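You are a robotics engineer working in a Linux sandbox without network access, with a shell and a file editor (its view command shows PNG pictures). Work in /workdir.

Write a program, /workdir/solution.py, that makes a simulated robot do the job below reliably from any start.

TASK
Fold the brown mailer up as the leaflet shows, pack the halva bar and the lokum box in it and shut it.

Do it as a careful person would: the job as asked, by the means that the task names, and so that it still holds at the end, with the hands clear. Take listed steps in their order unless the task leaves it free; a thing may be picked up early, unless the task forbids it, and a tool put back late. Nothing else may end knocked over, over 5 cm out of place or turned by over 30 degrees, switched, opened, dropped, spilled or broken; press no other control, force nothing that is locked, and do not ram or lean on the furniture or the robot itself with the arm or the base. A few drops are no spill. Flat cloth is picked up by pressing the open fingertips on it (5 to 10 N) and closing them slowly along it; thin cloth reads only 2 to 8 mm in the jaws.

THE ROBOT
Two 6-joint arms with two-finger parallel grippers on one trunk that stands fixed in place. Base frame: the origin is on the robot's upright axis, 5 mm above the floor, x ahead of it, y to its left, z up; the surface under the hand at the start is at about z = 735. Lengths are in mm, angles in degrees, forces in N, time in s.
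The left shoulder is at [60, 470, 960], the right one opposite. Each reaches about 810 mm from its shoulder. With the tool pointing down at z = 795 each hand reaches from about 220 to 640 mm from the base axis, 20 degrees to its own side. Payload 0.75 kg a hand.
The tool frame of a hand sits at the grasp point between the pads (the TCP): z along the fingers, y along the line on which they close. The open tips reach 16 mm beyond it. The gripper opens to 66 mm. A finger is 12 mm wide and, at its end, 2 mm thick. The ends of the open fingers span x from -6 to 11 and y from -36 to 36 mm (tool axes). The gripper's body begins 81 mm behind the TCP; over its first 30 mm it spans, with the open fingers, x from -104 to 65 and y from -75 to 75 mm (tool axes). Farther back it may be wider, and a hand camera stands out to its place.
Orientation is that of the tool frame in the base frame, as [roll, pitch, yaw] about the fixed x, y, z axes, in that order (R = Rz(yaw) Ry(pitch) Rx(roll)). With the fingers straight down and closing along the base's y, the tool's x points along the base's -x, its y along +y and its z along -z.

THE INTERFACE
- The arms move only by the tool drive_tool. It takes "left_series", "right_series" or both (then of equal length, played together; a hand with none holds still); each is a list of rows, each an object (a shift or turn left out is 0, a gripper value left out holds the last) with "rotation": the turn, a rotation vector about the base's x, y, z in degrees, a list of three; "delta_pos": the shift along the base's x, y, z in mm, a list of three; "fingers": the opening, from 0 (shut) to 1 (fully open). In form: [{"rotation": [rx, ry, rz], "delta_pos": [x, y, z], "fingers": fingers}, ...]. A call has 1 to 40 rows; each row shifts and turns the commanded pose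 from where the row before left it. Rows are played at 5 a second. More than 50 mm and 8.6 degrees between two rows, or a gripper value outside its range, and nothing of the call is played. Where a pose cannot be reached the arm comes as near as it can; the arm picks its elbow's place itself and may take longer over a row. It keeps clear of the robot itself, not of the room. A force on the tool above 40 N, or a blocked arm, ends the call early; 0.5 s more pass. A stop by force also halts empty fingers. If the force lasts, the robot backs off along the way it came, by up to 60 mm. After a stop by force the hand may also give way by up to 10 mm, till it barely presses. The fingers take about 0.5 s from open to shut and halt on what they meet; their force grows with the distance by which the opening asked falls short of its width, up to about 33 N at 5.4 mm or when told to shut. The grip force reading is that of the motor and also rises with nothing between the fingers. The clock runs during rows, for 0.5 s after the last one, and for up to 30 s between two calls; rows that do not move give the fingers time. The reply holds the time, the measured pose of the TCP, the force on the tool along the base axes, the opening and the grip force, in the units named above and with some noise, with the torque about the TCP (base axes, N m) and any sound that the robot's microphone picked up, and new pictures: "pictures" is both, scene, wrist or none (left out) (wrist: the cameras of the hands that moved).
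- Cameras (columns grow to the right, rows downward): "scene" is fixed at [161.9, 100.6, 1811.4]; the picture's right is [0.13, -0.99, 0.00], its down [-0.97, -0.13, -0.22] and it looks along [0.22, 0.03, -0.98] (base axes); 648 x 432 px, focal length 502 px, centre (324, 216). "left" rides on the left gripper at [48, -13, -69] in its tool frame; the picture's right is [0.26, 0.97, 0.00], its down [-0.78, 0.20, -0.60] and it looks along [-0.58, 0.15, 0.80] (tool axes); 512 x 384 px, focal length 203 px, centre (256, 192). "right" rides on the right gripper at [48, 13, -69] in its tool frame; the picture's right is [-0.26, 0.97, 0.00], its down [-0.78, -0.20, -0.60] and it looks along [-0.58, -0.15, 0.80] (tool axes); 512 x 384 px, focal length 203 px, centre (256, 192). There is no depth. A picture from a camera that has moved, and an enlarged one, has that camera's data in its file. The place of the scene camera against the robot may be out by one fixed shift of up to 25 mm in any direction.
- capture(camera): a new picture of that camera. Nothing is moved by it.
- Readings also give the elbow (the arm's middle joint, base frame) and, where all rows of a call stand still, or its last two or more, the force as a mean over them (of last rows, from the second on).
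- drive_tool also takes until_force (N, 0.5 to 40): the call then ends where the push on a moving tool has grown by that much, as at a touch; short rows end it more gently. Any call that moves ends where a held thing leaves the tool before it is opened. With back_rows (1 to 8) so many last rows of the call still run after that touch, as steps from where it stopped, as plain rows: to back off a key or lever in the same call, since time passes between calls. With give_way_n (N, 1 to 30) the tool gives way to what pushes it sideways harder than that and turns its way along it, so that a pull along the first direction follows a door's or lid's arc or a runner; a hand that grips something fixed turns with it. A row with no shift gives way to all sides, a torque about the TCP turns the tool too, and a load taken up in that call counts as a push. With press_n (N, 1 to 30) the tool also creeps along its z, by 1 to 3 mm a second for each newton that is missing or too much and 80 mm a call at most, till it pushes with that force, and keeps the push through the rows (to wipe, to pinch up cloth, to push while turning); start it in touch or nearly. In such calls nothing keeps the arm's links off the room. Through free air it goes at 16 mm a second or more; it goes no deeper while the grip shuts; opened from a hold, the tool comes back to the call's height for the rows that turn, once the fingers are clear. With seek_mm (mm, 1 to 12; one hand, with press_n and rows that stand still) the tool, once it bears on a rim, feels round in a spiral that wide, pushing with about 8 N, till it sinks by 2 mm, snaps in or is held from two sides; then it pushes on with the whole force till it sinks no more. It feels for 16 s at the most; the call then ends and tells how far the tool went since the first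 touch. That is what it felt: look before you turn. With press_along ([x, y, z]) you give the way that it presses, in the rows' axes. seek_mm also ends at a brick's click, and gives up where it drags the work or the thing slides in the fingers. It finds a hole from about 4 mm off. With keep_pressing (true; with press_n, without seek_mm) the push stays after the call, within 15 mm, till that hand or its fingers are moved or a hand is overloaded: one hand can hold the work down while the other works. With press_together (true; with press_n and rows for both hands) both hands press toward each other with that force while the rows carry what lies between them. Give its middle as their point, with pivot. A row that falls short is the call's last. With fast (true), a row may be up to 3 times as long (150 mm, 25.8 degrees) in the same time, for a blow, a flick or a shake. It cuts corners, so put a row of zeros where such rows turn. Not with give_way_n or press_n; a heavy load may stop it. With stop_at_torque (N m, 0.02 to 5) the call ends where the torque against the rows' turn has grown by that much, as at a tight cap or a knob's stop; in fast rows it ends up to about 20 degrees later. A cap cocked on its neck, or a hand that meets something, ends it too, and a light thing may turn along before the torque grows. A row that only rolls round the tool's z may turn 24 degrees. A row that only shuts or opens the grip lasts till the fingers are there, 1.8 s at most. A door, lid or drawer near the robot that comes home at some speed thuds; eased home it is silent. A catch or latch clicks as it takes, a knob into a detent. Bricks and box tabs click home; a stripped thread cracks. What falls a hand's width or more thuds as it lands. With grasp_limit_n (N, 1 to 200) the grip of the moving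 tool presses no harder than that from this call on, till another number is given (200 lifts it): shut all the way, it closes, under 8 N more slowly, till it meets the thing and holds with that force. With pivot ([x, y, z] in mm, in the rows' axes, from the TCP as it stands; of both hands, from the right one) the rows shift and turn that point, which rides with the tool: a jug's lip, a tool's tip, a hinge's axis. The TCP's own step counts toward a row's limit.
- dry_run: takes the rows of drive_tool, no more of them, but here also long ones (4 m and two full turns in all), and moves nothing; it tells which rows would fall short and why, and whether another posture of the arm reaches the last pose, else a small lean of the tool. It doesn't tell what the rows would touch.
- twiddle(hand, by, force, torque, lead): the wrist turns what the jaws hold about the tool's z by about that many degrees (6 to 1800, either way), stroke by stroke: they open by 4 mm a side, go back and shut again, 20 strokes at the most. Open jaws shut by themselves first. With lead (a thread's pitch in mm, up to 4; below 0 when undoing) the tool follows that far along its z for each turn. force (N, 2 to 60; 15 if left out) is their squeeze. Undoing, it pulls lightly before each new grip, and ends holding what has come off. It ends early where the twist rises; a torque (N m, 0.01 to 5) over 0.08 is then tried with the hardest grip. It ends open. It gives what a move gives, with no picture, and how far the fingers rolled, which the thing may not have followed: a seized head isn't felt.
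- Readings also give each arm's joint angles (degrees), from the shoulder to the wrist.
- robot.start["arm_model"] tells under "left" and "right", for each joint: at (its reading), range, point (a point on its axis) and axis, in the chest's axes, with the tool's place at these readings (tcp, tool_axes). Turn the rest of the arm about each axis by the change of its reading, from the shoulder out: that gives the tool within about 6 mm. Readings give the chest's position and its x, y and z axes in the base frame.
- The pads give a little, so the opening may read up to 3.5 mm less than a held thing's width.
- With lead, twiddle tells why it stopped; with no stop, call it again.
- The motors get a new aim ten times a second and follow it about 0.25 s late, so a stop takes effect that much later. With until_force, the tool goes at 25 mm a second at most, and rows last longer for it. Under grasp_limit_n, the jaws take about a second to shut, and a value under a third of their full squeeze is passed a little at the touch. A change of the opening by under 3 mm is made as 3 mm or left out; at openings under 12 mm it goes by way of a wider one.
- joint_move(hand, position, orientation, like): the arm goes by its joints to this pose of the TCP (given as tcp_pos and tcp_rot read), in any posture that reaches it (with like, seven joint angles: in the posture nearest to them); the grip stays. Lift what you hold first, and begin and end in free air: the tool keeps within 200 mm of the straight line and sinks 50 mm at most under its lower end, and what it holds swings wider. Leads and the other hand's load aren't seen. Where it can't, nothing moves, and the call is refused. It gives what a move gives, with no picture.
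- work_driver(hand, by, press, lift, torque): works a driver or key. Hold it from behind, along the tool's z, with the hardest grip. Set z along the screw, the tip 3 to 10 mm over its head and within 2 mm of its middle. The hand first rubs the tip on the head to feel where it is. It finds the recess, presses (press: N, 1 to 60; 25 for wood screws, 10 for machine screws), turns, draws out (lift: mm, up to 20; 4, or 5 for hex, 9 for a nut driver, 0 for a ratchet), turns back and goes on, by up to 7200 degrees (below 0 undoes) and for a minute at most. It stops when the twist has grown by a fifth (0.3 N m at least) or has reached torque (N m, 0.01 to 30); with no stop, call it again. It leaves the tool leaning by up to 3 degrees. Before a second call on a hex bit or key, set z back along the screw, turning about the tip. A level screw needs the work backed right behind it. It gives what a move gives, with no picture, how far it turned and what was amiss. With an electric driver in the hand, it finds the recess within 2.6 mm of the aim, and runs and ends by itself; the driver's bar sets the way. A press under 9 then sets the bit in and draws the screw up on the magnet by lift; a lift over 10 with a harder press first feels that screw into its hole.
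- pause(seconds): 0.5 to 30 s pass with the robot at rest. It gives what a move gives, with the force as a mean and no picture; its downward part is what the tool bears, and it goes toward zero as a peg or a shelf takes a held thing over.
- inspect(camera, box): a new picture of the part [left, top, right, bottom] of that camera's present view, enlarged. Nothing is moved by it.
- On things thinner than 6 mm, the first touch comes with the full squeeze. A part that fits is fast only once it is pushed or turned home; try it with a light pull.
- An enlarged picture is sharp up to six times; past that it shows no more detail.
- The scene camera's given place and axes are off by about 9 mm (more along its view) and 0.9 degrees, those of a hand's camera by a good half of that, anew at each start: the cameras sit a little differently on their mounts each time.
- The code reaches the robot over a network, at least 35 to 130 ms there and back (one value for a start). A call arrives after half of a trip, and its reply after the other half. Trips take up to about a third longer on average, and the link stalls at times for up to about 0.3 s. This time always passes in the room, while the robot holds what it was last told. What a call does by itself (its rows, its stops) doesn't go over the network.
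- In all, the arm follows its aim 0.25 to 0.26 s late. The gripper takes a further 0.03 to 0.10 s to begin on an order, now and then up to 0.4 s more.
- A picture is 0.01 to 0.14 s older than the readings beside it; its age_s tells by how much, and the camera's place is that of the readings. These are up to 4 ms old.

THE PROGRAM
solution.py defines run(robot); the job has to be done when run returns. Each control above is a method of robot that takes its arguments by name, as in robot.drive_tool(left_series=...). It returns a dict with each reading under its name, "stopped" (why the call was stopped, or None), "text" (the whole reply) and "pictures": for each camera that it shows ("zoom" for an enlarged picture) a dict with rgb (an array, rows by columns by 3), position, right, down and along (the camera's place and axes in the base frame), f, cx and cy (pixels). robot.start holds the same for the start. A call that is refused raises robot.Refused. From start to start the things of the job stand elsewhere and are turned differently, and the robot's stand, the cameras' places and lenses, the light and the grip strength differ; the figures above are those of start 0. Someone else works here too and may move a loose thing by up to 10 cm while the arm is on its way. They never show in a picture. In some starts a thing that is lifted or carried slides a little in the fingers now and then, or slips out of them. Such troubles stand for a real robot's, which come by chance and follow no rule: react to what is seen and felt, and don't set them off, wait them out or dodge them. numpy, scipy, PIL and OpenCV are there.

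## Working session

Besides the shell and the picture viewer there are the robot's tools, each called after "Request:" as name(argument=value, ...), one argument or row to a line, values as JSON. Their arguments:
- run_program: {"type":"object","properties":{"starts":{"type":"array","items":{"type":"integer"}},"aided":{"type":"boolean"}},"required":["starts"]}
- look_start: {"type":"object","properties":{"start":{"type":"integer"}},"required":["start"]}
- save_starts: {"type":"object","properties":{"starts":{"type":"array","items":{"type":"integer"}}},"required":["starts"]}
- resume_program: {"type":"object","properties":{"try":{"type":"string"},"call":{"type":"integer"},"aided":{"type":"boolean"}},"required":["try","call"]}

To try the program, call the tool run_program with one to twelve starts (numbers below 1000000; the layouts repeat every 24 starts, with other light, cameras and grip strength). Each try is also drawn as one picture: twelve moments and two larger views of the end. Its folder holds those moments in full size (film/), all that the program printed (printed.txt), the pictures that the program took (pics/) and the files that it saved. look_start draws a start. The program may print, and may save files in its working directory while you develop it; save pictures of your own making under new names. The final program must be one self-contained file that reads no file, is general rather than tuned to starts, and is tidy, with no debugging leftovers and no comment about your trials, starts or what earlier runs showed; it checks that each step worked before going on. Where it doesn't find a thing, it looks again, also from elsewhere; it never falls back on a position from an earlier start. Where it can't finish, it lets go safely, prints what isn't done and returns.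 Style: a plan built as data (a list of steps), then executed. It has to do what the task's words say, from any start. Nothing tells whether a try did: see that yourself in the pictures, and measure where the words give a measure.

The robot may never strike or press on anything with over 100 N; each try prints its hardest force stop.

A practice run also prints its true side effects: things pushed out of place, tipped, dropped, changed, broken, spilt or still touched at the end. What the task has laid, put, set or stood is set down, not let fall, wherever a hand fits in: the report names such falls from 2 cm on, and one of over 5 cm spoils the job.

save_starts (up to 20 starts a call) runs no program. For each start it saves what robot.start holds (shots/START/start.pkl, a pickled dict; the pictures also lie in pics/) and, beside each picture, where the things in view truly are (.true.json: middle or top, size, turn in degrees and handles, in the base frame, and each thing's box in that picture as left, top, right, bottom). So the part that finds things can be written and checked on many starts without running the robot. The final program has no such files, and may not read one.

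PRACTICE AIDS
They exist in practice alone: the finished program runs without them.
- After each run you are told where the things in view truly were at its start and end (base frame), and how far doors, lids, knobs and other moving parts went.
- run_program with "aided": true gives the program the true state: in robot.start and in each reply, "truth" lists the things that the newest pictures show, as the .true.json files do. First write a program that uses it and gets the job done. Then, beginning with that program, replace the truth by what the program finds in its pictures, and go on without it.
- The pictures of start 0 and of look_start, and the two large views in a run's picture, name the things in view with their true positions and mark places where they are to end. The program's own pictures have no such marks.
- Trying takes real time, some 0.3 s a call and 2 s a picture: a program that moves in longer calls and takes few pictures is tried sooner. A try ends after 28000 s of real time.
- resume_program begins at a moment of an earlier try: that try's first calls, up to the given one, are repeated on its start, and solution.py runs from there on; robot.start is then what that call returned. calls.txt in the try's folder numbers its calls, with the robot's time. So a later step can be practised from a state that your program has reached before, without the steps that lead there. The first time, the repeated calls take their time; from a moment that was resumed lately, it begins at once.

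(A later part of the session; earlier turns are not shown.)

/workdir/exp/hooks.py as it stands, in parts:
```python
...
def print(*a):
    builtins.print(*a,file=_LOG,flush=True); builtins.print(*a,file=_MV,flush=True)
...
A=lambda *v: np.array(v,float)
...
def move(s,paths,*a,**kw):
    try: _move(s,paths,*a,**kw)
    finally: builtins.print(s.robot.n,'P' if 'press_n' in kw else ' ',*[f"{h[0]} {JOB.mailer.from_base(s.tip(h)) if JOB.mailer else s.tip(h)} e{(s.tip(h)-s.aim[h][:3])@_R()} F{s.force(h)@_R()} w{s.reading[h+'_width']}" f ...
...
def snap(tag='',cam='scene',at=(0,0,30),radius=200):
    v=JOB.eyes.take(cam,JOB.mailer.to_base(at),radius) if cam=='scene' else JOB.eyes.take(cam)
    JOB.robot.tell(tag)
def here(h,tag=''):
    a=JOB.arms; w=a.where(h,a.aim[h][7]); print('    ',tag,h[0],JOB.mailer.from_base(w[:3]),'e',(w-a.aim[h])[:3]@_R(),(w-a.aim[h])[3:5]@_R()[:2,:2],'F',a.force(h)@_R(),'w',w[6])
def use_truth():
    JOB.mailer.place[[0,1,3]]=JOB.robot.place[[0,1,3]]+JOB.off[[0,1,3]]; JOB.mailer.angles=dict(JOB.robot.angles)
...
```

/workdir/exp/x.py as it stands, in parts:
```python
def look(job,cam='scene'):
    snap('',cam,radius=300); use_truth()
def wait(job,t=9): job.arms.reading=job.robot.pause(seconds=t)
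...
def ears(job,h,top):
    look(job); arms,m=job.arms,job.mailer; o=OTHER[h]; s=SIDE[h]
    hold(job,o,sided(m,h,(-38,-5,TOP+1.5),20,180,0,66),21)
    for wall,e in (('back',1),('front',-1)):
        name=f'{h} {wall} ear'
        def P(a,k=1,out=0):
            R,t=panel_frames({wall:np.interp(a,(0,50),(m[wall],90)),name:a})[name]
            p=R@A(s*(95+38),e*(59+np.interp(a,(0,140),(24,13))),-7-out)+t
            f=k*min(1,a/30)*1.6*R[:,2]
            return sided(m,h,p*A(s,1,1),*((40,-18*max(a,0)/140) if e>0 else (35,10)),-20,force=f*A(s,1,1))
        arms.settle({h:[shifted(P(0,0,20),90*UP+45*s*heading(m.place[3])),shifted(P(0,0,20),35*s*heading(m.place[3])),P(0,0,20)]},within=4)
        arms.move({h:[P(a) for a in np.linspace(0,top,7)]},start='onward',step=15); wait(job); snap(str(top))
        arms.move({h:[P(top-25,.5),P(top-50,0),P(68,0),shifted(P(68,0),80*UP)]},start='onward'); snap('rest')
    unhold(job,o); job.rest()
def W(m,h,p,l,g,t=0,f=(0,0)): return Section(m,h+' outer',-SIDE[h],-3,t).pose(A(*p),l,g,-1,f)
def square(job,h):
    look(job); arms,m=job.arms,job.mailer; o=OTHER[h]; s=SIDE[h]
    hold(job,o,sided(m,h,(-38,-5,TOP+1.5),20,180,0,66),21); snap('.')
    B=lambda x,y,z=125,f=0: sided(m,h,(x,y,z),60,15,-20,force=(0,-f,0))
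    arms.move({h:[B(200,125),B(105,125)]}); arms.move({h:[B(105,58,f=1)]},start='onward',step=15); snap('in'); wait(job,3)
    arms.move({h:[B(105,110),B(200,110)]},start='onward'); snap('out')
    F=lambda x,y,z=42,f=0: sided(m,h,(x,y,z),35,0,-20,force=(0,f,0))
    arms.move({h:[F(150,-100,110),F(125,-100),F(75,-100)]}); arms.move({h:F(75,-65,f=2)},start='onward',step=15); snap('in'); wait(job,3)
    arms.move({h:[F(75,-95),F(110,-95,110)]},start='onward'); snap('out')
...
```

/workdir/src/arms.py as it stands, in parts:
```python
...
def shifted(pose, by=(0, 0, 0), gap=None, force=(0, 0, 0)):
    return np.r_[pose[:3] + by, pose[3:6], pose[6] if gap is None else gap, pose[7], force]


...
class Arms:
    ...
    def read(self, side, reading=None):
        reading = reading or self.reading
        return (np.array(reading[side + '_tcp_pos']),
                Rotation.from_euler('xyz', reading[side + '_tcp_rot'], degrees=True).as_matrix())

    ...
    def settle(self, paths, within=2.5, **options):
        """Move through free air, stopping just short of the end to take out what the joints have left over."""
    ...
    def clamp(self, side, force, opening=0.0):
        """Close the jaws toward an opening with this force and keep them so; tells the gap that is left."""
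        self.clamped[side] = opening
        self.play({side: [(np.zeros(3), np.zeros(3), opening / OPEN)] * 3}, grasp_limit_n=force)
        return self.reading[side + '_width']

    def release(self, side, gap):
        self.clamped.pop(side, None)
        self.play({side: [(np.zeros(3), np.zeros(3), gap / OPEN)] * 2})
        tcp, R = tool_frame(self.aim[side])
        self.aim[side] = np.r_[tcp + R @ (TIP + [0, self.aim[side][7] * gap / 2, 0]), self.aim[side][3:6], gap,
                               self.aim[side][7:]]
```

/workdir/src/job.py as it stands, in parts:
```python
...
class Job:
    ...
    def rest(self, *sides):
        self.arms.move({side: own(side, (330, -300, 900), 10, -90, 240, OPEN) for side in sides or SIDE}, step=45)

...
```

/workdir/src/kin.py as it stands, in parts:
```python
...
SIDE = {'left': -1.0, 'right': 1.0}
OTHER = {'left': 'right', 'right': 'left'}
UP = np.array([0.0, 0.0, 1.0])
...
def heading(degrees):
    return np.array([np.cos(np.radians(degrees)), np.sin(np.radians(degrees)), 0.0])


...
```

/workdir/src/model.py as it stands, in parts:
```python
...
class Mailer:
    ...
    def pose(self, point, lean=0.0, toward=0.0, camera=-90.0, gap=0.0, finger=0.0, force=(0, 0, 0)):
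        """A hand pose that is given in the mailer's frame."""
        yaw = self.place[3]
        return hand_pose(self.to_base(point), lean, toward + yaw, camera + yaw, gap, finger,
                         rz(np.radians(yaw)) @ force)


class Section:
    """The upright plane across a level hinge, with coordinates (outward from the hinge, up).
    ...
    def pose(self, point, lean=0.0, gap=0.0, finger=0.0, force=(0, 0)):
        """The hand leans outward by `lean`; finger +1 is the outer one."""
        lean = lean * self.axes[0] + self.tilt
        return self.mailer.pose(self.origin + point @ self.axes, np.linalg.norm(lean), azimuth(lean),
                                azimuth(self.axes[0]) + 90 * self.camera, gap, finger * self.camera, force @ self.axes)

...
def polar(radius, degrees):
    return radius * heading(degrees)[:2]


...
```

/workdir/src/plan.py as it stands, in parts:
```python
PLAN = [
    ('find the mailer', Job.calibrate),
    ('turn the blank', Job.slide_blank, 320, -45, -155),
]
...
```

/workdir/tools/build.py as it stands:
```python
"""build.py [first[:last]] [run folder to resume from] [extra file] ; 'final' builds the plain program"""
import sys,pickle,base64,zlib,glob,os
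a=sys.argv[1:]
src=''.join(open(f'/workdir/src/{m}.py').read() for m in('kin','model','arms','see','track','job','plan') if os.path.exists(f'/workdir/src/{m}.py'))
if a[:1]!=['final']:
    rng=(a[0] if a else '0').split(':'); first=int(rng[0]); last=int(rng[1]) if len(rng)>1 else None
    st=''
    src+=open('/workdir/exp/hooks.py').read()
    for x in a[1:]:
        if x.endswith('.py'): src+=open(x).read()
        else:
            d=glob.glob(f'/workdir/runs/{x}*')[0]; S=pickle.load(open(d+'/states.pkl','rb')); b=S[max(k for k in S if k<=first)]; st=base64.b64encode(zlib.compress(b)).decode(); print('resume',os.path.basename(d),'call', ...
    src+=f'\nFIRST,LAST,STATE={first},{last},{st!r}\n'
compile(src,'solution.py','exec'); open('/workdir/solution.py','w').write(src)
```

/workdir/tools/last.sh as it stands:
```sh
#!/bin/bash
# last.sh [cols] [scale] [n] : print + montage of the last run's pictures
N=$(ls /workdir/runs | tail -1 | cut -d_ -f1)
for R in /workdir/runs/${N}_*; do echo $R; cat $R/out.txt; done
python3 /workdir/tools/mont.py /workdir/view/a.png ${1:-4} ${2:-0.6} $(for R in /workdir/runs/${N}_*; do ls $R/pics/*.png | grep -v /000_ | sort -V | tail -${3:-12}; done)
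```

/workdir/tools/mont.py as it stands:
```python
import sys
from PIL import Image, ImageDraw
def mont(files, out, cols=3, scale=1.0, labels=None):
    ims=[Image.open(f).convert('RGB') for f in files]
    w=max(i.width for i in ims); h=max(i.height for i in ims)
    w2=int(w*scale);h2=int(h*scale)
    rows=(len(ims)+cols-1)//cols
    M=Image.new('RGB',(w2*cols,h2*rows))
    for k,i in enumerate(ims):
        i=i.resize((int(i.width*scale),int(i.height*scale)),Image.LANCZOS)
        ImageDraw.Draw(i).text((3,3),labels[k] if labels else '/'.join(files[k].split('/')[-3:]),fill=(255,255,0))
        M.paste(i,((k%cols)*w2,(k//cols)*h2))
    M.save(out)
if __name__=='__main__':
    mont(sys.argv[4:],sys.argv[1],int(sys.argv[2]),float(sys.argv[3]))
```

View /workdir/view/a.png

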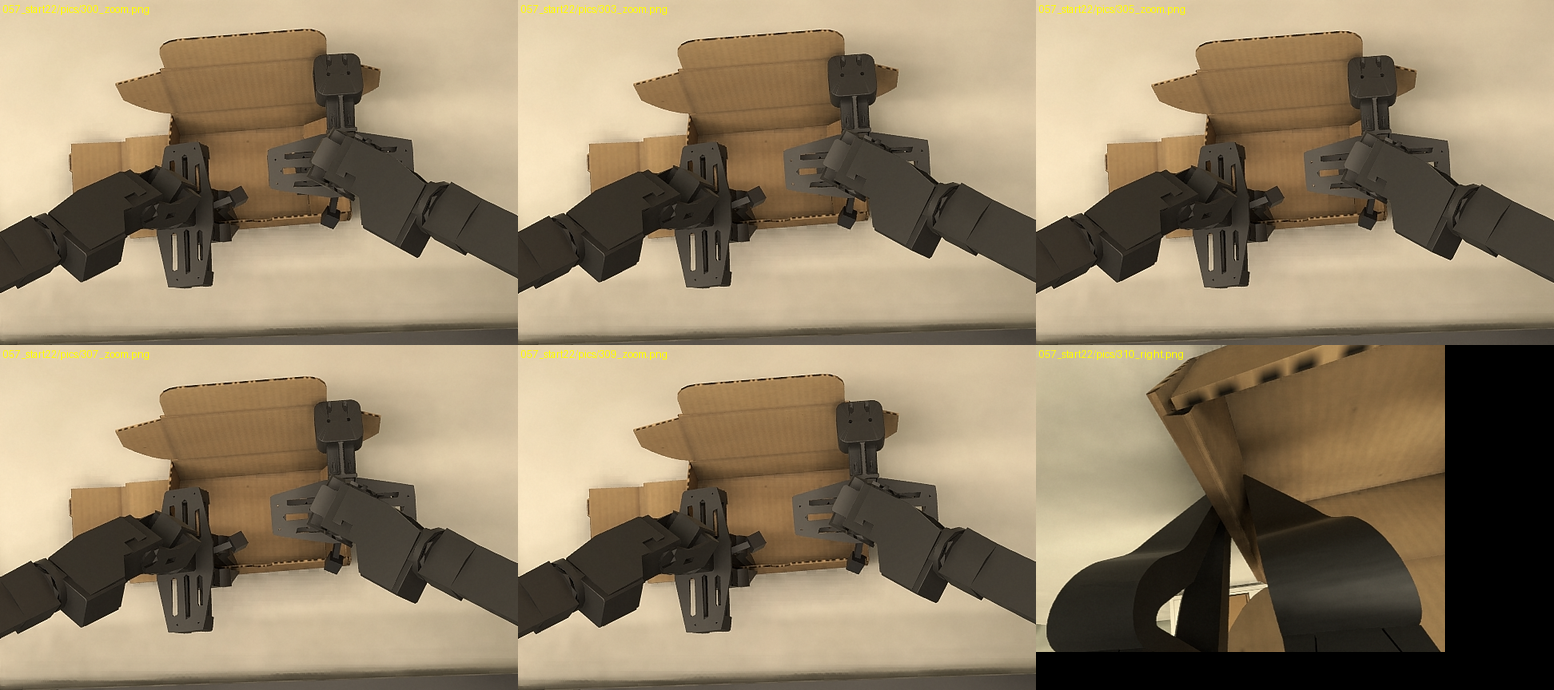

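```bash
cd /workdir && cp exp/x.py exp/x_57.py && python3 - <<'E'
s=open('exp/x.py').read()
i=s.index('def square(')
s=s[:i]+'''def G(m,o,a,r,g,f=(0,0),up=0):
    s=SIDE[o]; return Section(m,'front',-s,35*s,20*s).pose(polar(r,a)+A(-up*up/236,up),90-a,g,0,f)
def grip_front(job,o):
    look(job); arms,m=job.arms,job.mailer; a=m['front']
    arms.settle({o:[G(m,o,a,110,40),G(m,o,a,28,30)]}); arms.aim[o][6]=arms.clamp(o,33)
def roll(job,h):
    look(job); arms,m=job.arms,job.mailer; o=OTHER[h]; s=SIDE[h]
    P=lambda *a: W(m,h,*a); back=-25*heading(m.place[3]+90)
    arms.move({o:[G(m,o,85,28,3,up=42)]},start='onward'); here(o); snap('lifted')
    arms.settle({h:[shifted(P((145,90),48,0),back),shifted(P((140,6),48,0),back)]})
    arms.move({h:[shifted(P((114,6),48,0),back),shifted(P((105,28),48,0),back)]},start='onward',step=15); snap('under')
    arms.move({o:[G(m,o,88,28,3),G(m,o,90,28,3,(0,-14))]},start='onward'); here(o); snap('down'); use_truth()
    for path in ([P((85,60),48,0),P((50,89),45,10,-3,(-1,0))],[P((4,100),40,35,-5,(-1,0))],[P((-35,91),35,55,-5,(-2,-1))],[P((-46,69),22,52,-6,(-1,-2))]):
        arms.move({h:path},start='onward',step=15); here(h); snap('.')
def home(job,h):
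    arms,m=job.arms,job.mailer; o=OTHER[h]; P=lambda *a: W(m,h,*a)
    for path in ([P((-42,49),8,46,-8,(0,-2)),P((-34,35),3,37,-10,(0,-2))],[P((-25,28),0,28,-10,(0,-2))],[P((-16,23),0,19,-10,(0,-2))]):
        arms.move({h:path},start='onward',step=6); here(h); snap('.')
    print(arms.clamp(h,33)); snap('.')
    arms.move({h:P((-9,22),0,11,-10,(0,-12))},start='onward',step=6); here(h); snap('.'); snap('.',h)
    arms.move({h:P((-9,22),0,11,-10)},start='onward',step=6); arms.release(h,36); snap('open')
def away(job,h):
    arms,m=job.arms,job.mailer; o=OTHER[h]
    arms.move({h:shifted(arms.aim[h],90*UP),o:shifted(arms.aim[o])},start='onward'); arms.release(o,30); arms.move({o:G(m,o,80,110,30)}); job.rest(); look(job)
PLAN[1:]=[('slide',slide),('lift',lift),('lift',lift),('front',front),('back',back),('over',over),('carry',carry)]
PLAN+=[('ears',ears,'left',143),('ears',ears,'right',143)]
for h in ('right','left'): PLAN+=[('grip',grip_front,OTHER[h]),('roll',roll,h),('home',home,h),('away',away,h)]
'''
open('exp/x.py','w').write(s)
E
python3 tools/build.py 8:13 054 exp/x.py
```

```text
resume 054_start22 call 145
```

Request:
resume_program(
  try="054_start22",
  call=145,
  aided=true,
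)

```text
start 22: the program ran to its end; ended at 355 s after 16 calls; force stops 1, the hardest at 40 N; side effects: sweet box is still touched; sweet box left front ear is still touched; picture: runs/058_start22/film.png
truly, at the start (base frame, mm): brown mailer middle [330.0, -123.0, 743.0], turned -112.0 degrees; halva bar middle [325.0, 365.0, 750.0], turned 23.0 degrees; brown mailer inside top [333.0, -125.0, 744.0], turned -112.0 degrees; lokum box middle [337.0, -503.0, 751.0], turned -94.0 degrees; brown mailer left outer wall middle [378.0, -4.0, 743.0], turned to -0.0 degrees (shut 90.0, open 0.0); brown mailer left wall top middle [391.0, 28.0, 743.0], turned to 0.0 degrees (shut 90.0, open 0.0); brown mailer left front ear middle [294.0, 22.0, 743.0], turned to -0.0 degrees (shut 90.0, open 0.0); brown mailer left inner wall middle [404.0, 59.0, 743.0], turned to 0.0 degrees (shut 90.0, open 0.0); brown mailer right lid wing middle [453.0, -292.0, 743.0], turned to 0.0 degrees (shut 90.0, open 0.0); brown mailer right back ear middle [365.0, -269.0, 743.0], turned to 0.0 degrees (shut 90.0, open 0.0); brown mailer left back ear middle [457.0, -44.0, 743.0], turned to 0.0 degrees (shut 90.0, open 0.0); brown mailer right outer wall middle [281.0, -242.0, 743.0], turned to -0.0 degrees (shut 90.0, open 0.0); brown mailer right wall top middle [268.0, -274.0, 743.0], turned to 0.0 degrees (shut 90.0, open 0.0); brown mailer lid middle [494.0, -190.0, 743.0], turned to -0.0 degrees (shut 90.0, open 0.0); brown mailer front wall middle [247.0, -89.0, 743.0], turned to 0.0 degrees (shut 90.0, open 0.0); brown mailer back wall middle [413.0, -157.0, 743.0], turned to -0.0 degrees (shut 90.0, open 0.0)
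truly, at the end (base frame, mm): brown mailer middle [360.0, -2.0, 743.0], turned -90.0 degrees; halva bar middle [325.0, 365.0, 750.0], turned 23.0 degrees; brown mailer inside top [364.0, -2.0, 744.0], turned -90.0 degrees; lokum box middle [337.0, -503.0, 751.0], turned -94.0 degrees; brown mailer left front ear middle [295.0, 119.0, 771.0], turned to 1.1 degrees (shut 90.0, open 0.0); brown mailer front wall middle [294.0, -2.0, 772.0], turned to 76.1 degrees (shut 90.0, open 0.0); brown mailer right outer wall middle [360.0, -131.0, 743.0], turned to 0.0 degrees (shut 90.0, open 0.0); brown mailer back wall middle [426.0, -3.0, 773.0], turned to 77.1 degrees (shut 90.0, open 0.0); brown mailer left wall top middle [360.0, 160.0, 743.0], turned to 0.0 degrees (shut 90.0, open 0.0); brown mailer left outer wall middle [360.0, 127.0, 743.0], turned to 0.4 degrees (shut 90.0, open 0.0); brown mailer right front ear middle [293.0, -124.0, 771.0], turned to -1.0 degrees (shut 90.0, open 0.0); brown mailer left inner wall middle [360.0, 194.0, 743.0], turned to 0.0 degrees (shut 90.0, open 0.0); brown mailer right back ear middle [426.0, -124.0, 771.0], turned to -1.1 degrees (shut 90.0, open 0.0); brown mailer right wall top middle [360.0, -165.0, 743.0], turned to 0.1 degrees (shut 90.0, open 0.0); brown mailer left back ear middle [400.0, 97.0, 777.0], turned to 80.8 degrees (shut 90.0, open 0.0); brown mailer lid middle [445.0, -3.0, 858.0], turned to 0.8 degrees (shut 90.0, open 0.0)
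truly, parts that move: brown mailer left outer wall turns from 90 (shut) to 0 (open) degrees: -0 at the start, -0 to 1.1 on the way, 0.4 at the end; brown mailer left wall top turns from 90 (shut) to 0 (open) degrees: 0 at the start, 0 to 0 on the way, 0 at the end; brown mailer left front ear turns from 90 (shut) to 0 (open) degrees: -0 at the start, -14 to 1.2 on the way, 1.1 at the end; brown mailer left inner wall turns from 90 (shut) to 0 (open) degrees: 0 at the start, 0 to 0 on the way, 0 at the end; brown mailer right lid wing turns from 90 (shut) to 0 (open) degrees: 0 at the start, 0 to 0.4 on the way, 0.4 at the end; brown mailer right back ear turns from 90 (shut) to 0 (open) degrees: 0 at the start, -11 to 0.5 on the way, -1.1 at the end; brown mailer left back ear turns from 90 (shut) to 0 (open) degrees: 0 at the start, -11 to 136.3 on the way, 80.8 at the end; brown mailer right outer wall turns from 90 (shut) to 0 (open) degrees: -0 at the start, -0 to 0.5 on the way, 0 at the end
```

```bash
cd /workdir && bash tools/last.sh 4 0.6 16
```

```text
/workdir/runs/058_start22
== 8 ears (call 146, 318.2 s)
147   TRUE  [359.  -1. 743. -90.]  front=88? back=81? lid=2? flap=-3?
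     hold r [38.  -6.8  2.3] e [ 0.  -1.8 -0.7] [ 0.1 -0. ] F [ 4.  -3.6 22.9] w 65.0
155   TRUE 143 [359.  -1. 743. -90.]  front=74 back=77 LbEa=136
157   TRUE rest [359.  -1. 743. -90.]  front=74 back=77 LbEa=81
   ! 160 ['stopped in row 2 (left hand): the force on the tool passed its limit at 40 N (the readings are from after the stop); the commanded pose is now the measured one']
FAILED Trouble('stopped in row 2 (left hand): the force on the tool passed its limit at 40 N (the readings are from after the stop); the commanded pose is now the measured one')
161   TRUE fail [360.  -2. 743. -90.]  front=76 back=77
end 161 355.0
```

View /workdir/view/a.png

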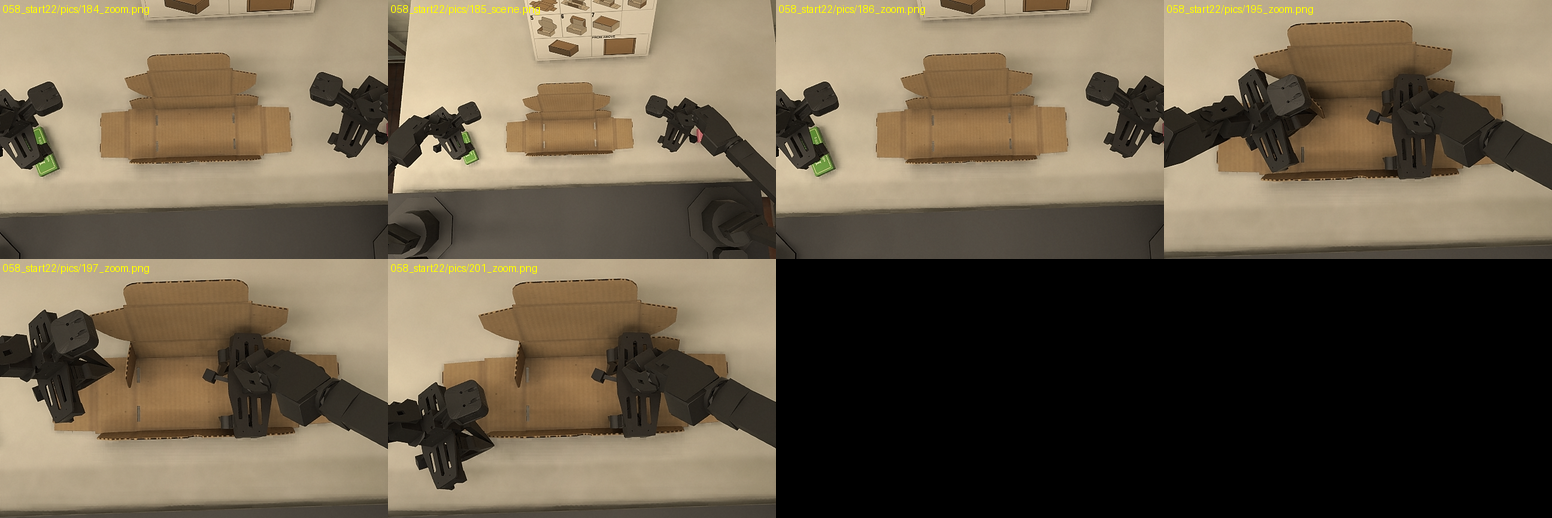

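```bash
cd /workdir && sed -i "s/snap('',cam,radius=300); use_truth()/snap('',cam,radius=300 if job.mailer['back']<30 else 200); use_truth()/; s/P(0,0,20)/P(0,0,28)/g" exp/x.py && python3 tools/build.py 8:13 054 exp/x.py
```

```text
resume 054_start22 call 145
```

Request:
resume_program(
  try="054_start22",
  call=145,
  aided=true,
)

```text
start 22: the program ran to its end; ended at 447 s after 44 calls; force stops 0; side effects: none; picture: runs/059_start22/film.png
truly, at the start (base frame, mm): brown mailer middle [330.0, -123.0, 743.0], turned -112.0 degrees; halva bar middle [325.0, 365.0, 750.0], turned 23.0 degrees; brown mailer inside top [333.0, -125.0, 744.0], turned -112.0 degrees; lokum box middle [337.0, -503.0, 751.0], turned -94.0 degrees; brown mailer left outer wall middle [378.0, -4.0, 743.0], turned to -0.0 degrees (shut 90.0, open 0.0); brown mailer left wall top middle [391.0, 28.0, 743.0], turned to 0.0 degrees (shut 90.0, open 0.0); brown mailer left front ear middle [294.0, 22.0, 743.0], turned to -0.0 degrees (shut 90.0, open 0.0); brown mailer left inner wall middle [404.0, 59.0, 743.0], turned to 0.0 degrees (shut 90.0, open 0.0); brown mailer right lid wing middle [453.0, -292.0, 743.0], turned to 0.0 degrees (shut 90.0, open 0.0); brown mailer right back ear middle [365.0, -269.0, 743.0], turned to 0.0 degrees (shut 90.0, open 0.0); brown mailer left back ear middle [457.0, -44.0, 743.0], turned to 0.0 degrees (shut 90.0, open 0.0); brown mailer right outer wall middle [281.0, -242.0, 743.0], turned to -0.0 degrees (shut 90.0, open 0.0); brown mailer right wall top middle [268.0, -274.0, 743.0], turned to 0.0 degrees (shut 90.0, open 0.0); brown mailer lid middle [494.0, -190.0, 743.0], turned to -0.0 degrees (shut 90.0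, open 0.0); brown mailer front wall middle [247.0, -89.0, 743.0], turned to 0.0 degrees (shut 90.0, open 0.0); brown mailer back wall middle [413.0, -157.0, 743.0], turned to -0.0 degrees (shut 90.0, open 0.0)
truly, at the end (base frame, mm): brown mailer middle [359.0, 0.0, 743.0], turned -90.0 degrees; halva bar middle [325.0, 365.0, 750.0], turned 23.0 degrees; brown mailer inside top [363.0, 0.0, 744.0], turned -90.0 degrees; lokum box middle [337.0, -503.0, 751.0], turned -94.0 degrees; brown mailer front wall middle [290.0, 0.0, 771.0], turned to 70.9 degrees (shut 90.0, open 0.0); brown mailer left front ear middle [315.0, 98.0, 779.0], turned to 83.4 degrees (shut 90.0, open 0.0); brown mailer left back ear middle [399.0, 98.0, 777.0], turned to 81.8 degrees (shut 90.0, open 0.0); brown mailer left outer wall middle [359.0, 129.0, 743.0], turned to 0.4 degrees (shut 90.0, open 0.0); brown mailer right front ear middle [314.0, -98.0, 779.0], turned to 82.2 degrees (shut 90.0, open 0.0); brown mailer back wall middle [424.0, -1.0, 773.0], turned to 77.1 degrees (shut 90.0, open 0.0); brown mailer left wall top middle [359.0, 163.0, 743.0], turned to 0.0 degrees (shut 90.0, open 0.0); brown mailer lid middle [443.0, -1.0, 858.0], turned to 0.8 degrees (shut 90.0, open 0.0); brown mailer left lid wing middle [444.0, 109.0, 859.0], turned to 0.6 degrees (shut 90.0, open 0.0); brown mailer left inner wall middle [359.0, 196.0, 743.0], turned to 0.0 degrees (shut 90.0, open 0.0); brown mailer right back ear middle [398.0, -99.0, 777.0], turned to 82.3 degrees (shut 90.0, open 0.0); brown mailer right inner wall middle [358.0, -196.0, 743.0], turned to -0.1 degrees (shut 90.0, open 0.0)
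truly, parts that move: brown mailer left outer wall turns from 90 (shut) to 0 (open) degrees: -0 at the start, -0 to 0.5 on the way, 0.4 at the end; brown mailer left wall top turns from 90 (shut) to 0 (open) degrees: 0 at the start, 0 to 0 on the way, 0 at the end; brown mailer left front ear turns from 90 (shut) to 0 (open) degrees: -0 at the start, -1 to 140.6 on the way, 83.4 at the end; brown mailer left inner wall turns from 90 (shut) to 0 (open) degrees: 0 at the start, 0 to 0 on the way, 0 at the end; brown mailer right lid wing turns from 90 (shut) to 0 (open) degrees: 0 at the start, 0 to 0.4 on the way, 0.4 at the end; brown mailer right back ear turns from 90 (shut) to 0 (open) degrees: 0 at the start, -1.2 to 138.8 on the way, 82.3 at the end; brown mailer left back ear turns from 90 (shut) to 0 (open) degrees: 0 at the start, -1.2 to 137.9 on the way, 81.8 at the end; brown mailer right outer wall turns from 90 (shut) to 0 (open) degrees: -0 at the start, -0 to -0 on the way, 0 at the end
```

```bash
cd /workdir && bash tools/last.sh 4 0.6 16
```

```text
/workdir/runs/059_start22
== 8 ears (call 146, 318.2 s)
147   TRUE  [359.  -1. 743. -90.]  front=88? back=81? lid=2? flap=-3?
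     hold r [39.5 -5.7  2.3] e [ 1.5 -0.7 -0.7] [-0.1 -0. ] F [ 5.4 -4.4 23.6] w 65.1
155   TRUE 143 [359.  -1. 743. -90.]  front=74 back=77 LbEa=138
157   TRUE rest [359.  -1. 743. -90.]  front=74 back=77 LbEa=82
162   TRUE 143 [359.  -1. 743. -90.]  front=71 back=77 LfEa=141
164   TRUE rest [359.  -1. 743. -90.]  front=71 back=77 LfEa=83
== 9 ears (call 166, 379.8 s)
167   TRUE  [359.  -1. 743. -90.]  front=71? back=77? LfEa=83 LbEa=82
     hold l [-38.3  -4.8   3.3] e [-0.3  0.2  0.3] [-0.2 -0.4] F [ 4.3  4.4 25. ] w 66.0
175   TRUE 143 [359.  -1. 743. -90.]  front=71 back=77 RbEa=139
177   TRUE rest [359.  -1. 743. -90.]  front=71 back=77 RbEa=82
182   TRUE 143 [359.  -1. 743. -90.]  front=71 back=77 RfEa=139
184   TRUE rest [359.  -1. 743. -90.]  front=71 back=77 RfEa=82
== 10 grip (call 186, 441.2 s)
187   TRUE  [359.   0. 743. -90.]  front=71? back=77? LfEa=83 LbEa=82 RfEa=82 RbEa=82
   ! 188 ['left hand out of reach, approached as far as the arm can: row 25 (row 25: joint 6 at its end (1 is at the shoulder); short by 10.0 mm and 1.0 degrees)']
FAILED Trouble('an arm could not reach its pose')
189   TRUE fail [359.   0. 743. -90.]  front=71 back=77
end 189 447.0
```

View /workdir/view/a.png

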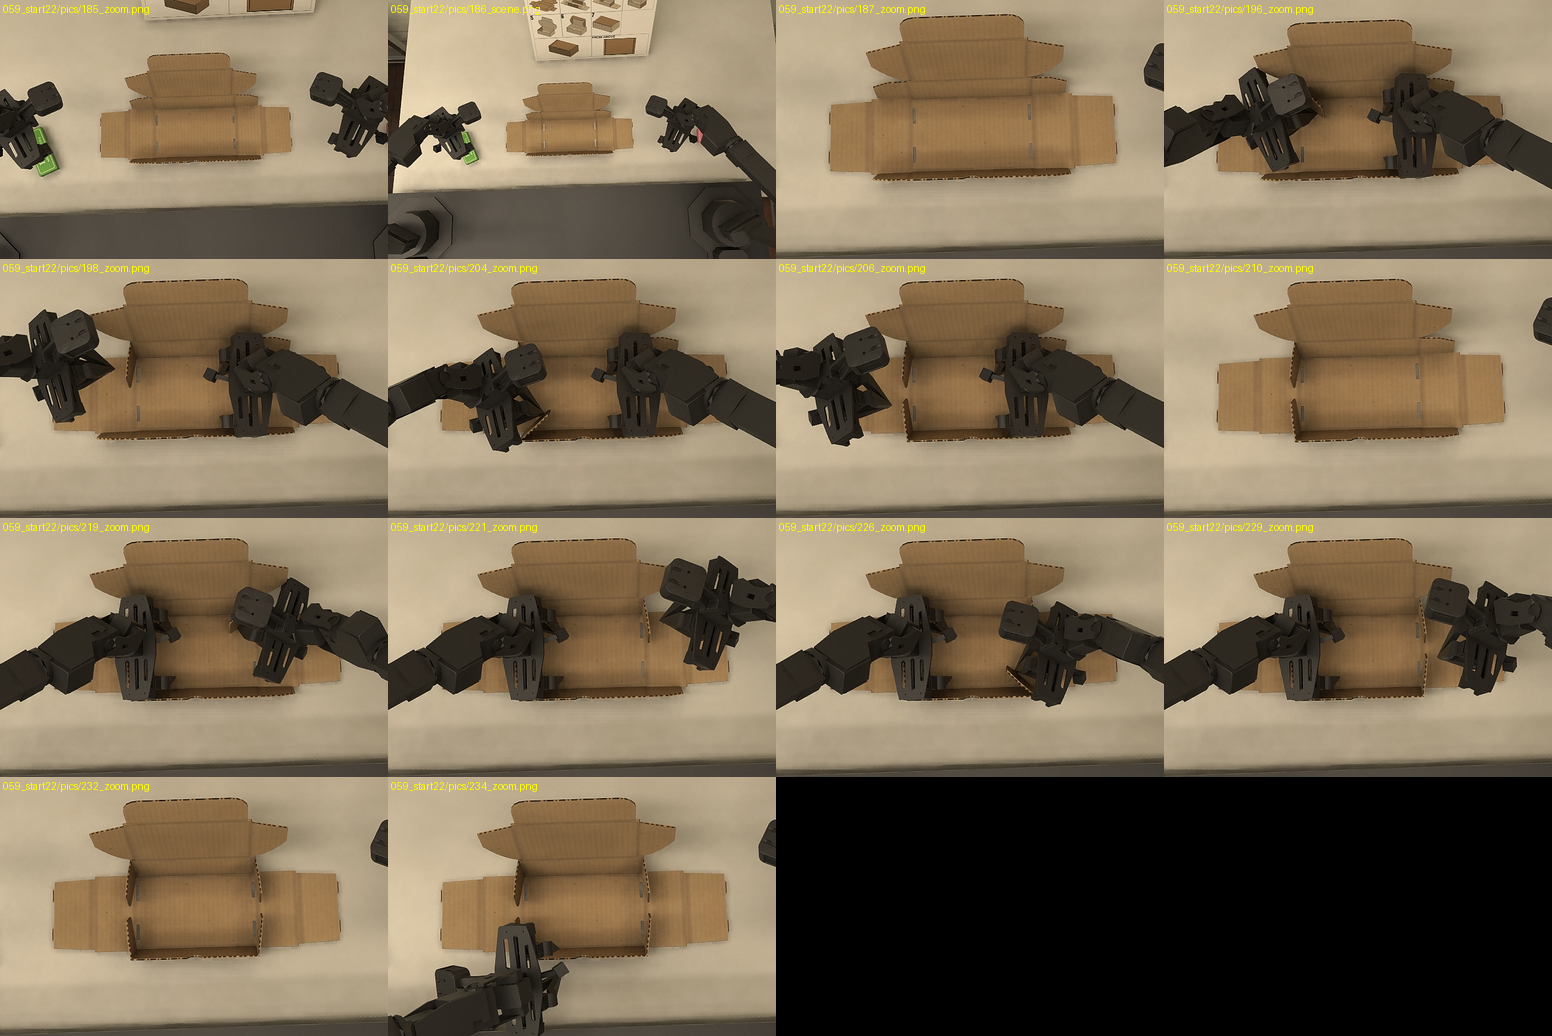

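```bash
cd /workdir && python3 - <<'E'
s=open('exp/x.py').read()
s=s.replace("arms.settle({o:[G(m,o,a,110,40),G(m,o,a,28,30)]});","out=-45*np.cos(np.radians(a))*heading(m.place[3]+90)\n    arms.settle({o:[shifted(G(m,o,90,110,44),out),shifted(G(m,o,90,50,44),out),G(m,o,90,28,40)]});")
open('exp/x.py','w').write(s)
E
python3 tools/build.py 10:13 059 exp/x.py
```

```text
resume 059_start22 call 186
```

Request:
resume_program(
  try="059_start22",
  call=186,
  aided=true,
)

```text
start 22: the program ran to its end; ended at 486 s after 37 calls; force stops 0; side effects: sweet box front is still touched; sweet box right inner is still touched; picture: runs/060_start22/film.png
truly, at the start (base frame, mm): brown mailer middle [330.0, -123.0, 743.0], turned -112.0 degrees; halva bar middle [325.0, 365.0, 750.0], turned 23.0 degrees; brown mailer inside top [333.0, -125.0, 744.0], turned -112.0 degrees; lokum box middle [337.0, -503.0, 751.0], turned -94.0 degrees; brown mailer left outer wall middle [378.0, -4.0, 743.0], turned to -0.0 degrees (shut 90.0, open 0.0); brown mailer left wall top middle [391.0, 28.0, 743.0], turned to 0.0 degrees (shut 90.0, open 0.0); brown mailer left front ear middle [294.0, 22.0, 743.0], turned to -0.0 degrees (shut 90.0, open 0.0); brown mailer left inner wall middle [404.0, 59.0, 743.0], turned to 0.0 degrees (shut 90.0, open 0.0); brown mailer right lid wing middle [453.0, -292.0, 743.0], turned to 0.0 degrees (shut 90.0, open 0.0); brown mailer right back ear middle [365.0, -269.0, 743.0], turned to 0.0 degrees (shut 90.0, open 0.0); brown mailer left back ear middle [457.0, -44.0, 743.0], turned to 0.0 degrees (shut 90.0, open 0.0); brown mailer right outer wall middle [281.0, -242.0, 743.0], turned to -0.0 degrees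 (shut 90.0, open 0.0); brown mailer right wall top middle [268.0, -274.0, 743.0], turned to 0.0 degrees (shut 90.0, open 0.0); brown mailer lid middle [494.0, -190.0, 743.0], turned to -0.0 degrees (shut 90.0, open 0.0); brown mailer front wall middle [247.0, -89.0, 743.0], turned to 0.0 degrees (shut 90.0, open 0.0); brown mailer back wall middle [413.0, -157.0, 743.0], turned to -0.0 degrees (shut 90.0, open 0.0)
truly, at the end (base frame, mm): brown mailer middle [366.0, 12.0, 743.0], turned -87.0 degrees; halva bar middle [325.0, 365.0, 750.0], turned 23.0 degrees; brown mailer inside top [370.0, 12.0, 744.0], turned -87.0 degrees; lokum box middle [337.0, -503.0, 751.0], turned -94.0 degrees; brown mailer right inner wall middle [370.0, -65.0, 785.0], turned to 101.7 degrees (shut 90.0, open 0.0); brown mailer right wall top middle [372.0, -86.0, 806.0], turned to 43.0 degrees (shut 90.0, open 0.0); brown mailer right outer wall middle [372.0, -87.0, 773.0], turned to 88.6 degrees (shut 90.0, open 0.0); brown mailer right front ear middle [339.0, -85.0, 771.0], turned to 89.5 degrees (shut 90.0, open 0.0); brown mailer front wall middle [307.0, 8.0, 773.0], turned to 91.0 degrees (shut 90.0, open 0.0); brown mailer right back ear middle [410.0, -81.0, 776.0], turned to 89.2 degrees (shut 90.0, open 0.0); brown mailer right lid wing middle [453.0, -93.0, 860.0], turned to 0.4 degrees (shut 90.0, open 0.0); brown mailer left back ear middle [399.0, 113.0, 776.0], turned to 81.7 degrees (shut 90.0, open 0.0); brown mailer left outer wall middle [358.0, 141.0, 743.0], turned to 0.1 degrees (shut 90.0, open 0.0); brown mailer back wall middle [431.0, 16.0, 773.0], turned to 78.9 degrees (shut 90.0, open 0.0); brown mailer left wall top middle [356.0, 174.0, 743.0],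 turned to 0.0 degrees (shut 90.0, open 0.0); brown mailer lid middle [447.0, 17.0, 859.0], turned to 0.7 degrees (shut 90.0, open 0.0)
truly, parts that move: brown mailer left outer wall turns from 90 (shut) to 0 (open) degrees: -0 at the start, -0 to 0.5 on the way, 0.1 at the end; brown mailer left wall top turns from 90 (shut) to 0 (open) degrees: 0 at the start, 0 to 0 on the way, 0 at the end; brown mailer left front ear turns from 90 (shut) to 0 (open) degrees: -0 at the start, -1 to 140.6 on the way, 83.3 at the end; brown mailer left inner wall turns from 90 (shut) to 0 (open) degrees: 0 at the start, 0 to 0 on the way, 0 at the end; brown mailer right lid wing turns from 90 (shut) to 0 (open) degrees: 0 at the start, 0 to 0.4 on the way, 0.4 at the end; brown mailer right back ear turns from 90 (shut) to 0 (open) degrees: 0 at the start, -1.2 to 138.8 on the way, 89.2 at the end; brown mailer left back ear turns from 90 (shut) to 0 (open) degrees: 0 at the start, -1.2 to 137.9 on the way, 81.7 at the end; brown mailer right outer wall turns from 90 (shut) to 0 (open) degrees: -0 at the start, -0 to 90.4 on the way, 88.6 at the end
```

```bash
cd /workdir && bash tools/last.sh 4 0.6 16
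```

```text
/workdir/runs/060_start22
== 10 grip (call 187, 441.2 s)
188   TRUE  [359.   0. 743. -90.]  front=71? back=77? flap=-3? LfEa=83 LbEa=82 RfEa=82 RbEa=82
== 11 roll (call 192, 452.1 s)
193   TRUE  [361.   1. 743. -90.]  front=89 back=75 LfEa=83 LbEa=82 RfEa=82 RbEa=82
      l [-40.6 -54.6  63.1] e [-5.6 -0.7 -6.8] [0.8 0.5] F [ 7.   6.  -3.7] w 2.0
195   TRUE lifted [365.   9. 760. -89.] tilt16 front=70 back=75
199   TRUE under [365.  12. 760. -89.] tilt15 front=71 back=75 ROu=6 RTo=5 RIn=5
      l [-41.2 -56.6  28.5] e [-6.2  2.4  0.5] [0.6 0.3] F [-12.8  -7.   24.5] w 2.0
201   TRUE down [363.  11. 743. -88.]  front=91 back=75 ROu=12 RTo=8 RIn=8
      r [147.6  -2.6  87.9] e [-0.6  0.4 -1.1] [ 0. -0.] F [ 1.5  3.2 -5.8] w 10.0
203   TRUE . [366.  12. 743. -87.]  front=90 back=75 RfEa=87 ROu=52 RTo=17
      r [101.8  -3.5 100.7] e [-0.4 -0.5  0.7] [0.1 0.1] F [ 6.2 -4.   0.1] w 34.8
205   TRUE . [366.  12. 743. -87.]  front=90 back=75 RfEa=89 RbEa=86 ROu=80
      r [64.6 -4.2 89.4] e [ 1.4 -1.2 -1.6] [0.1 0.3] F [ 9.  -4.7  3.1] w 54.2
207   TRUE . [366.  12. 743. -87.]  front=90 back=75 RbEa=94 ROu=90 RTo=38 RIn=14
      r [53.3 -3.5 67.6] e [ 1.1 -0.5 -1.4] [0.2 0.6] F [ 8.5 -5.2  4.2] w 51.2
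209   TRUE . [366.  12. 743. -87.]  front=91 back=75 RbEa=100 RTo=64 RIn=21
== 12 home (call 209, 473.5 s)
      r [63.  -2.4 40.3] e [-1.2  0.6  5.3] [0.7 0.1] F [ 9.6 -5.3 11. ] w 36.0
211   TRUE . [366.  12. 743. -87.]  front=91 back=75 RbEa=94 RTo=44 RIn=89
      r [68.5 -2.  37.1] e [-4.7  1.   9.1] [ 0.9 -0.2] F [ 9.7 -4.9 13.8] w 29.8
213   TRUE . [366.  12. 743. -87.]  front=91 back=76 RTo=38 RIn=104
      r [72.6 -2.  36.9] e [-9.6  1.  13.9] [ 1.1 -0.4] F [ 1.5 -2.9 21.9] w 26.3
215   TRUE . [366.  12. 743. -87.]  front=91 back=76 RbEa=89 RIn=110
24.2
217   TRUE . [366.  12. 743. -87.]  front=91 back=77 RIn=112
      r [76.9 -1.7 35.2] e [-12.3   1.3  13.2] [ 1.2 -0.5] F [ 3.4 -4.3 23.1] w 21.8
219   TRUE . [366.  12. 743. -87.]  front=91 back=78 RTo=40
220   TRUE . [366.  12. 743. -87.]  front=91 back=78
223   TRUE open [366.  12. 743. -87.]  front=91 back=79 ROu=89 RTo=43 RIn=102
end 223 485.7
```

View /workdir/view/a.png

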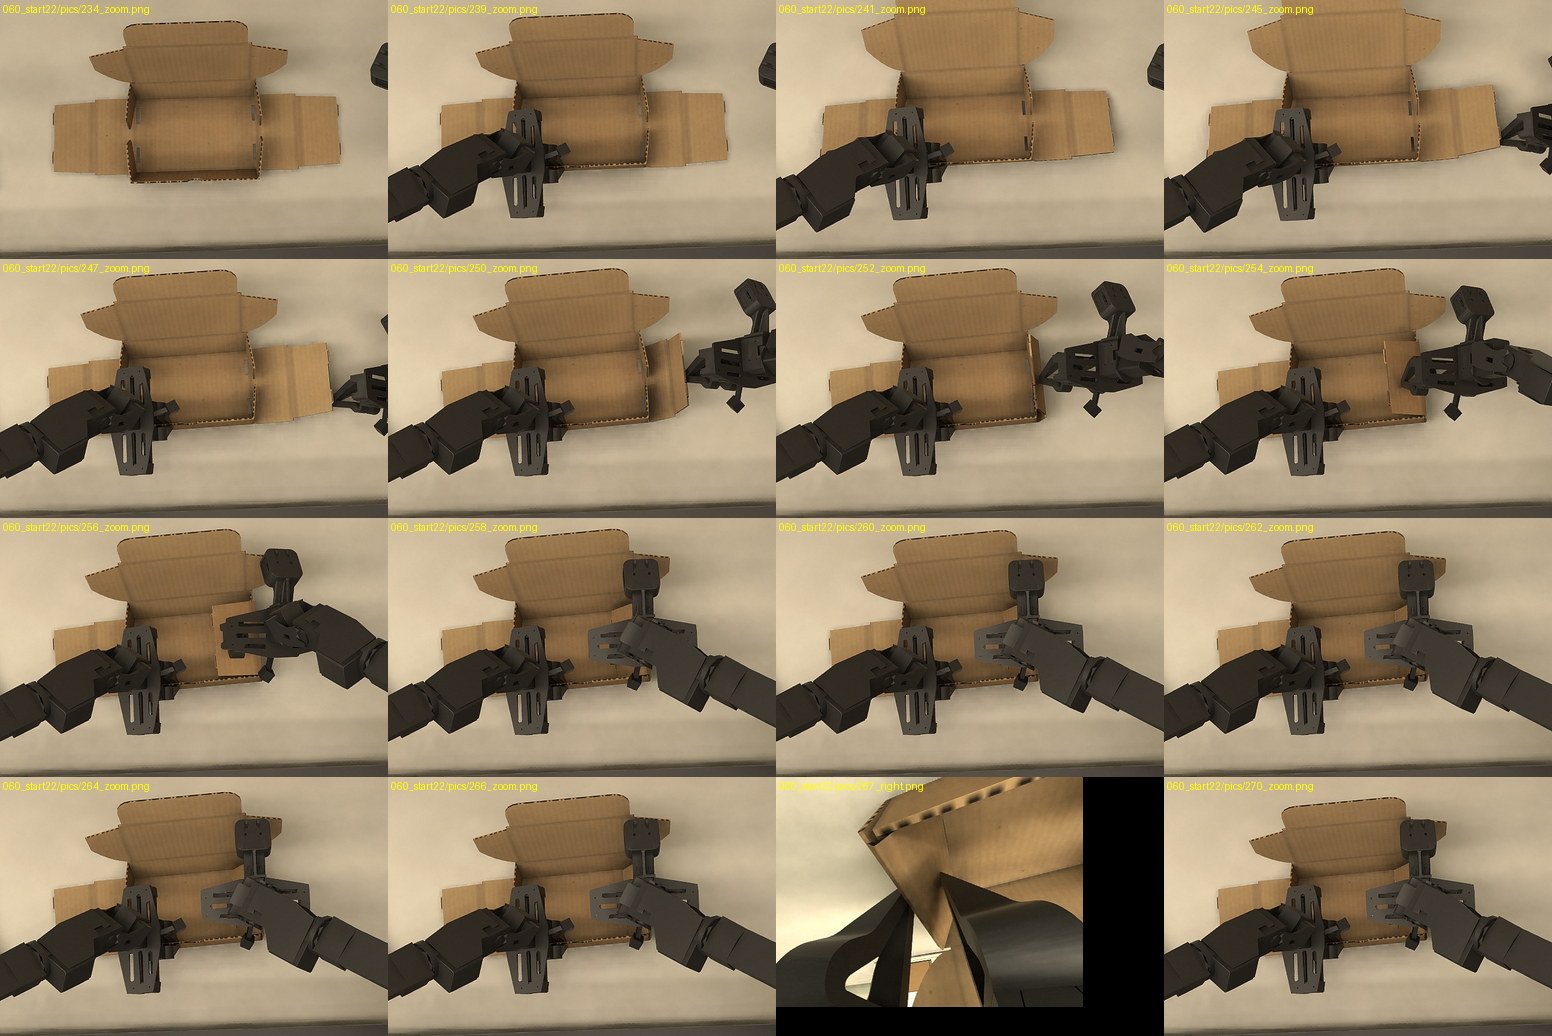

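```bash
cd /workdir
python3 - <<'E'
import json,glob
for s in range(24):
    f=glob.glob(f'/workdir/shots/{s}/pics/*scene*.true.json')[0]; T=json.load(open(f)); T=T if isinstance(T,list) else T.get('things',T)
    d={t['name']:t for t in T}
    print(s,*[f"{n[:5]} {[int(v) for v in d[n]['centre'][:2]]} {d[n]['yaw']:.0f}" for n in d if n in('brown mailer','halva bar','lokum box') or 'leaf' in n])
E
python3 tools/build.py 0:5 exp/x.py
```

```text
0 brown [311, 45] -70 halva [298, 487] -60 lokum [349, -238] -11
1 brown [358, -83] -125 halva [407, 285] 101 lokum [347, -527] -129
2 brown [323, -53] -84 halva [522, 353] 127 lokum [292, -372] 141
3 brown [310, 43] -81 halva [455, 352] 133 lokum [572, -127] 166
4 brown [285, 64] -66 halva [450, 333] -173 lokum [468, -207] 153
5 brown [339, -117] -117 halva [584, 223] -60 lokum [501, -375] 172
6 brown [345, -1] -113 halva [502, 328] 56 lokum [325, -337] 85
7 brown [323, 25] -66 halva [430, 289] 66 lokum [589, -190] -105
8 brown [344, 45] -102 halva [400, 346] 107 lokum [578, -242] 160
9 brown [308, -51] -52 halva [256, 249] 15 lokum [442, -298] 47
10 brown [340, 82] -35 halva [287, 400] 12 lokum [521, -186] 170
11 brown [306, -120] -116 halva [265, 288] 59 lokum [306, -413] -10
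12 brown [337, -137] -96 halva [476, 238] 90 lokum [354, -462] 130
13 brown [305, -168] -103 halva [376, 143] -14 lokum [426, -535] 8
14 brown [301, -107] -124 halva [475, 153] 151 lokum [282, -451] -21
15 brown [338, -48] -58 halva [470, 269] -81 lokum [457, -362] -35
16 brown [293, -2] -90 halva [266, 358] -101 lokum [466, -291] -17
17 brown [323, 16] -105 halva [497, 271] 141 lokum [364, -399] 40
18 brown [304, -37] -132 halva [499, 308] 27 lokum [299, -291] 172
19 brown [362, 21] -130 halva [399, 430] 72 lokum [414, -365] -177
20 brown [313, 22] -127 halva [425, 334] -53 lokum [284, -313] -42
21 brown [377, 78] -120 halva [450, 408] -70 lokum [309, -241] 91
22 brown [330, -123] -112 halva [325, 365] 23 lokum [337, -503] -94
23 brown [367, -173] -121 halva [356, 205] -138 lokum [384, -544] 95
```

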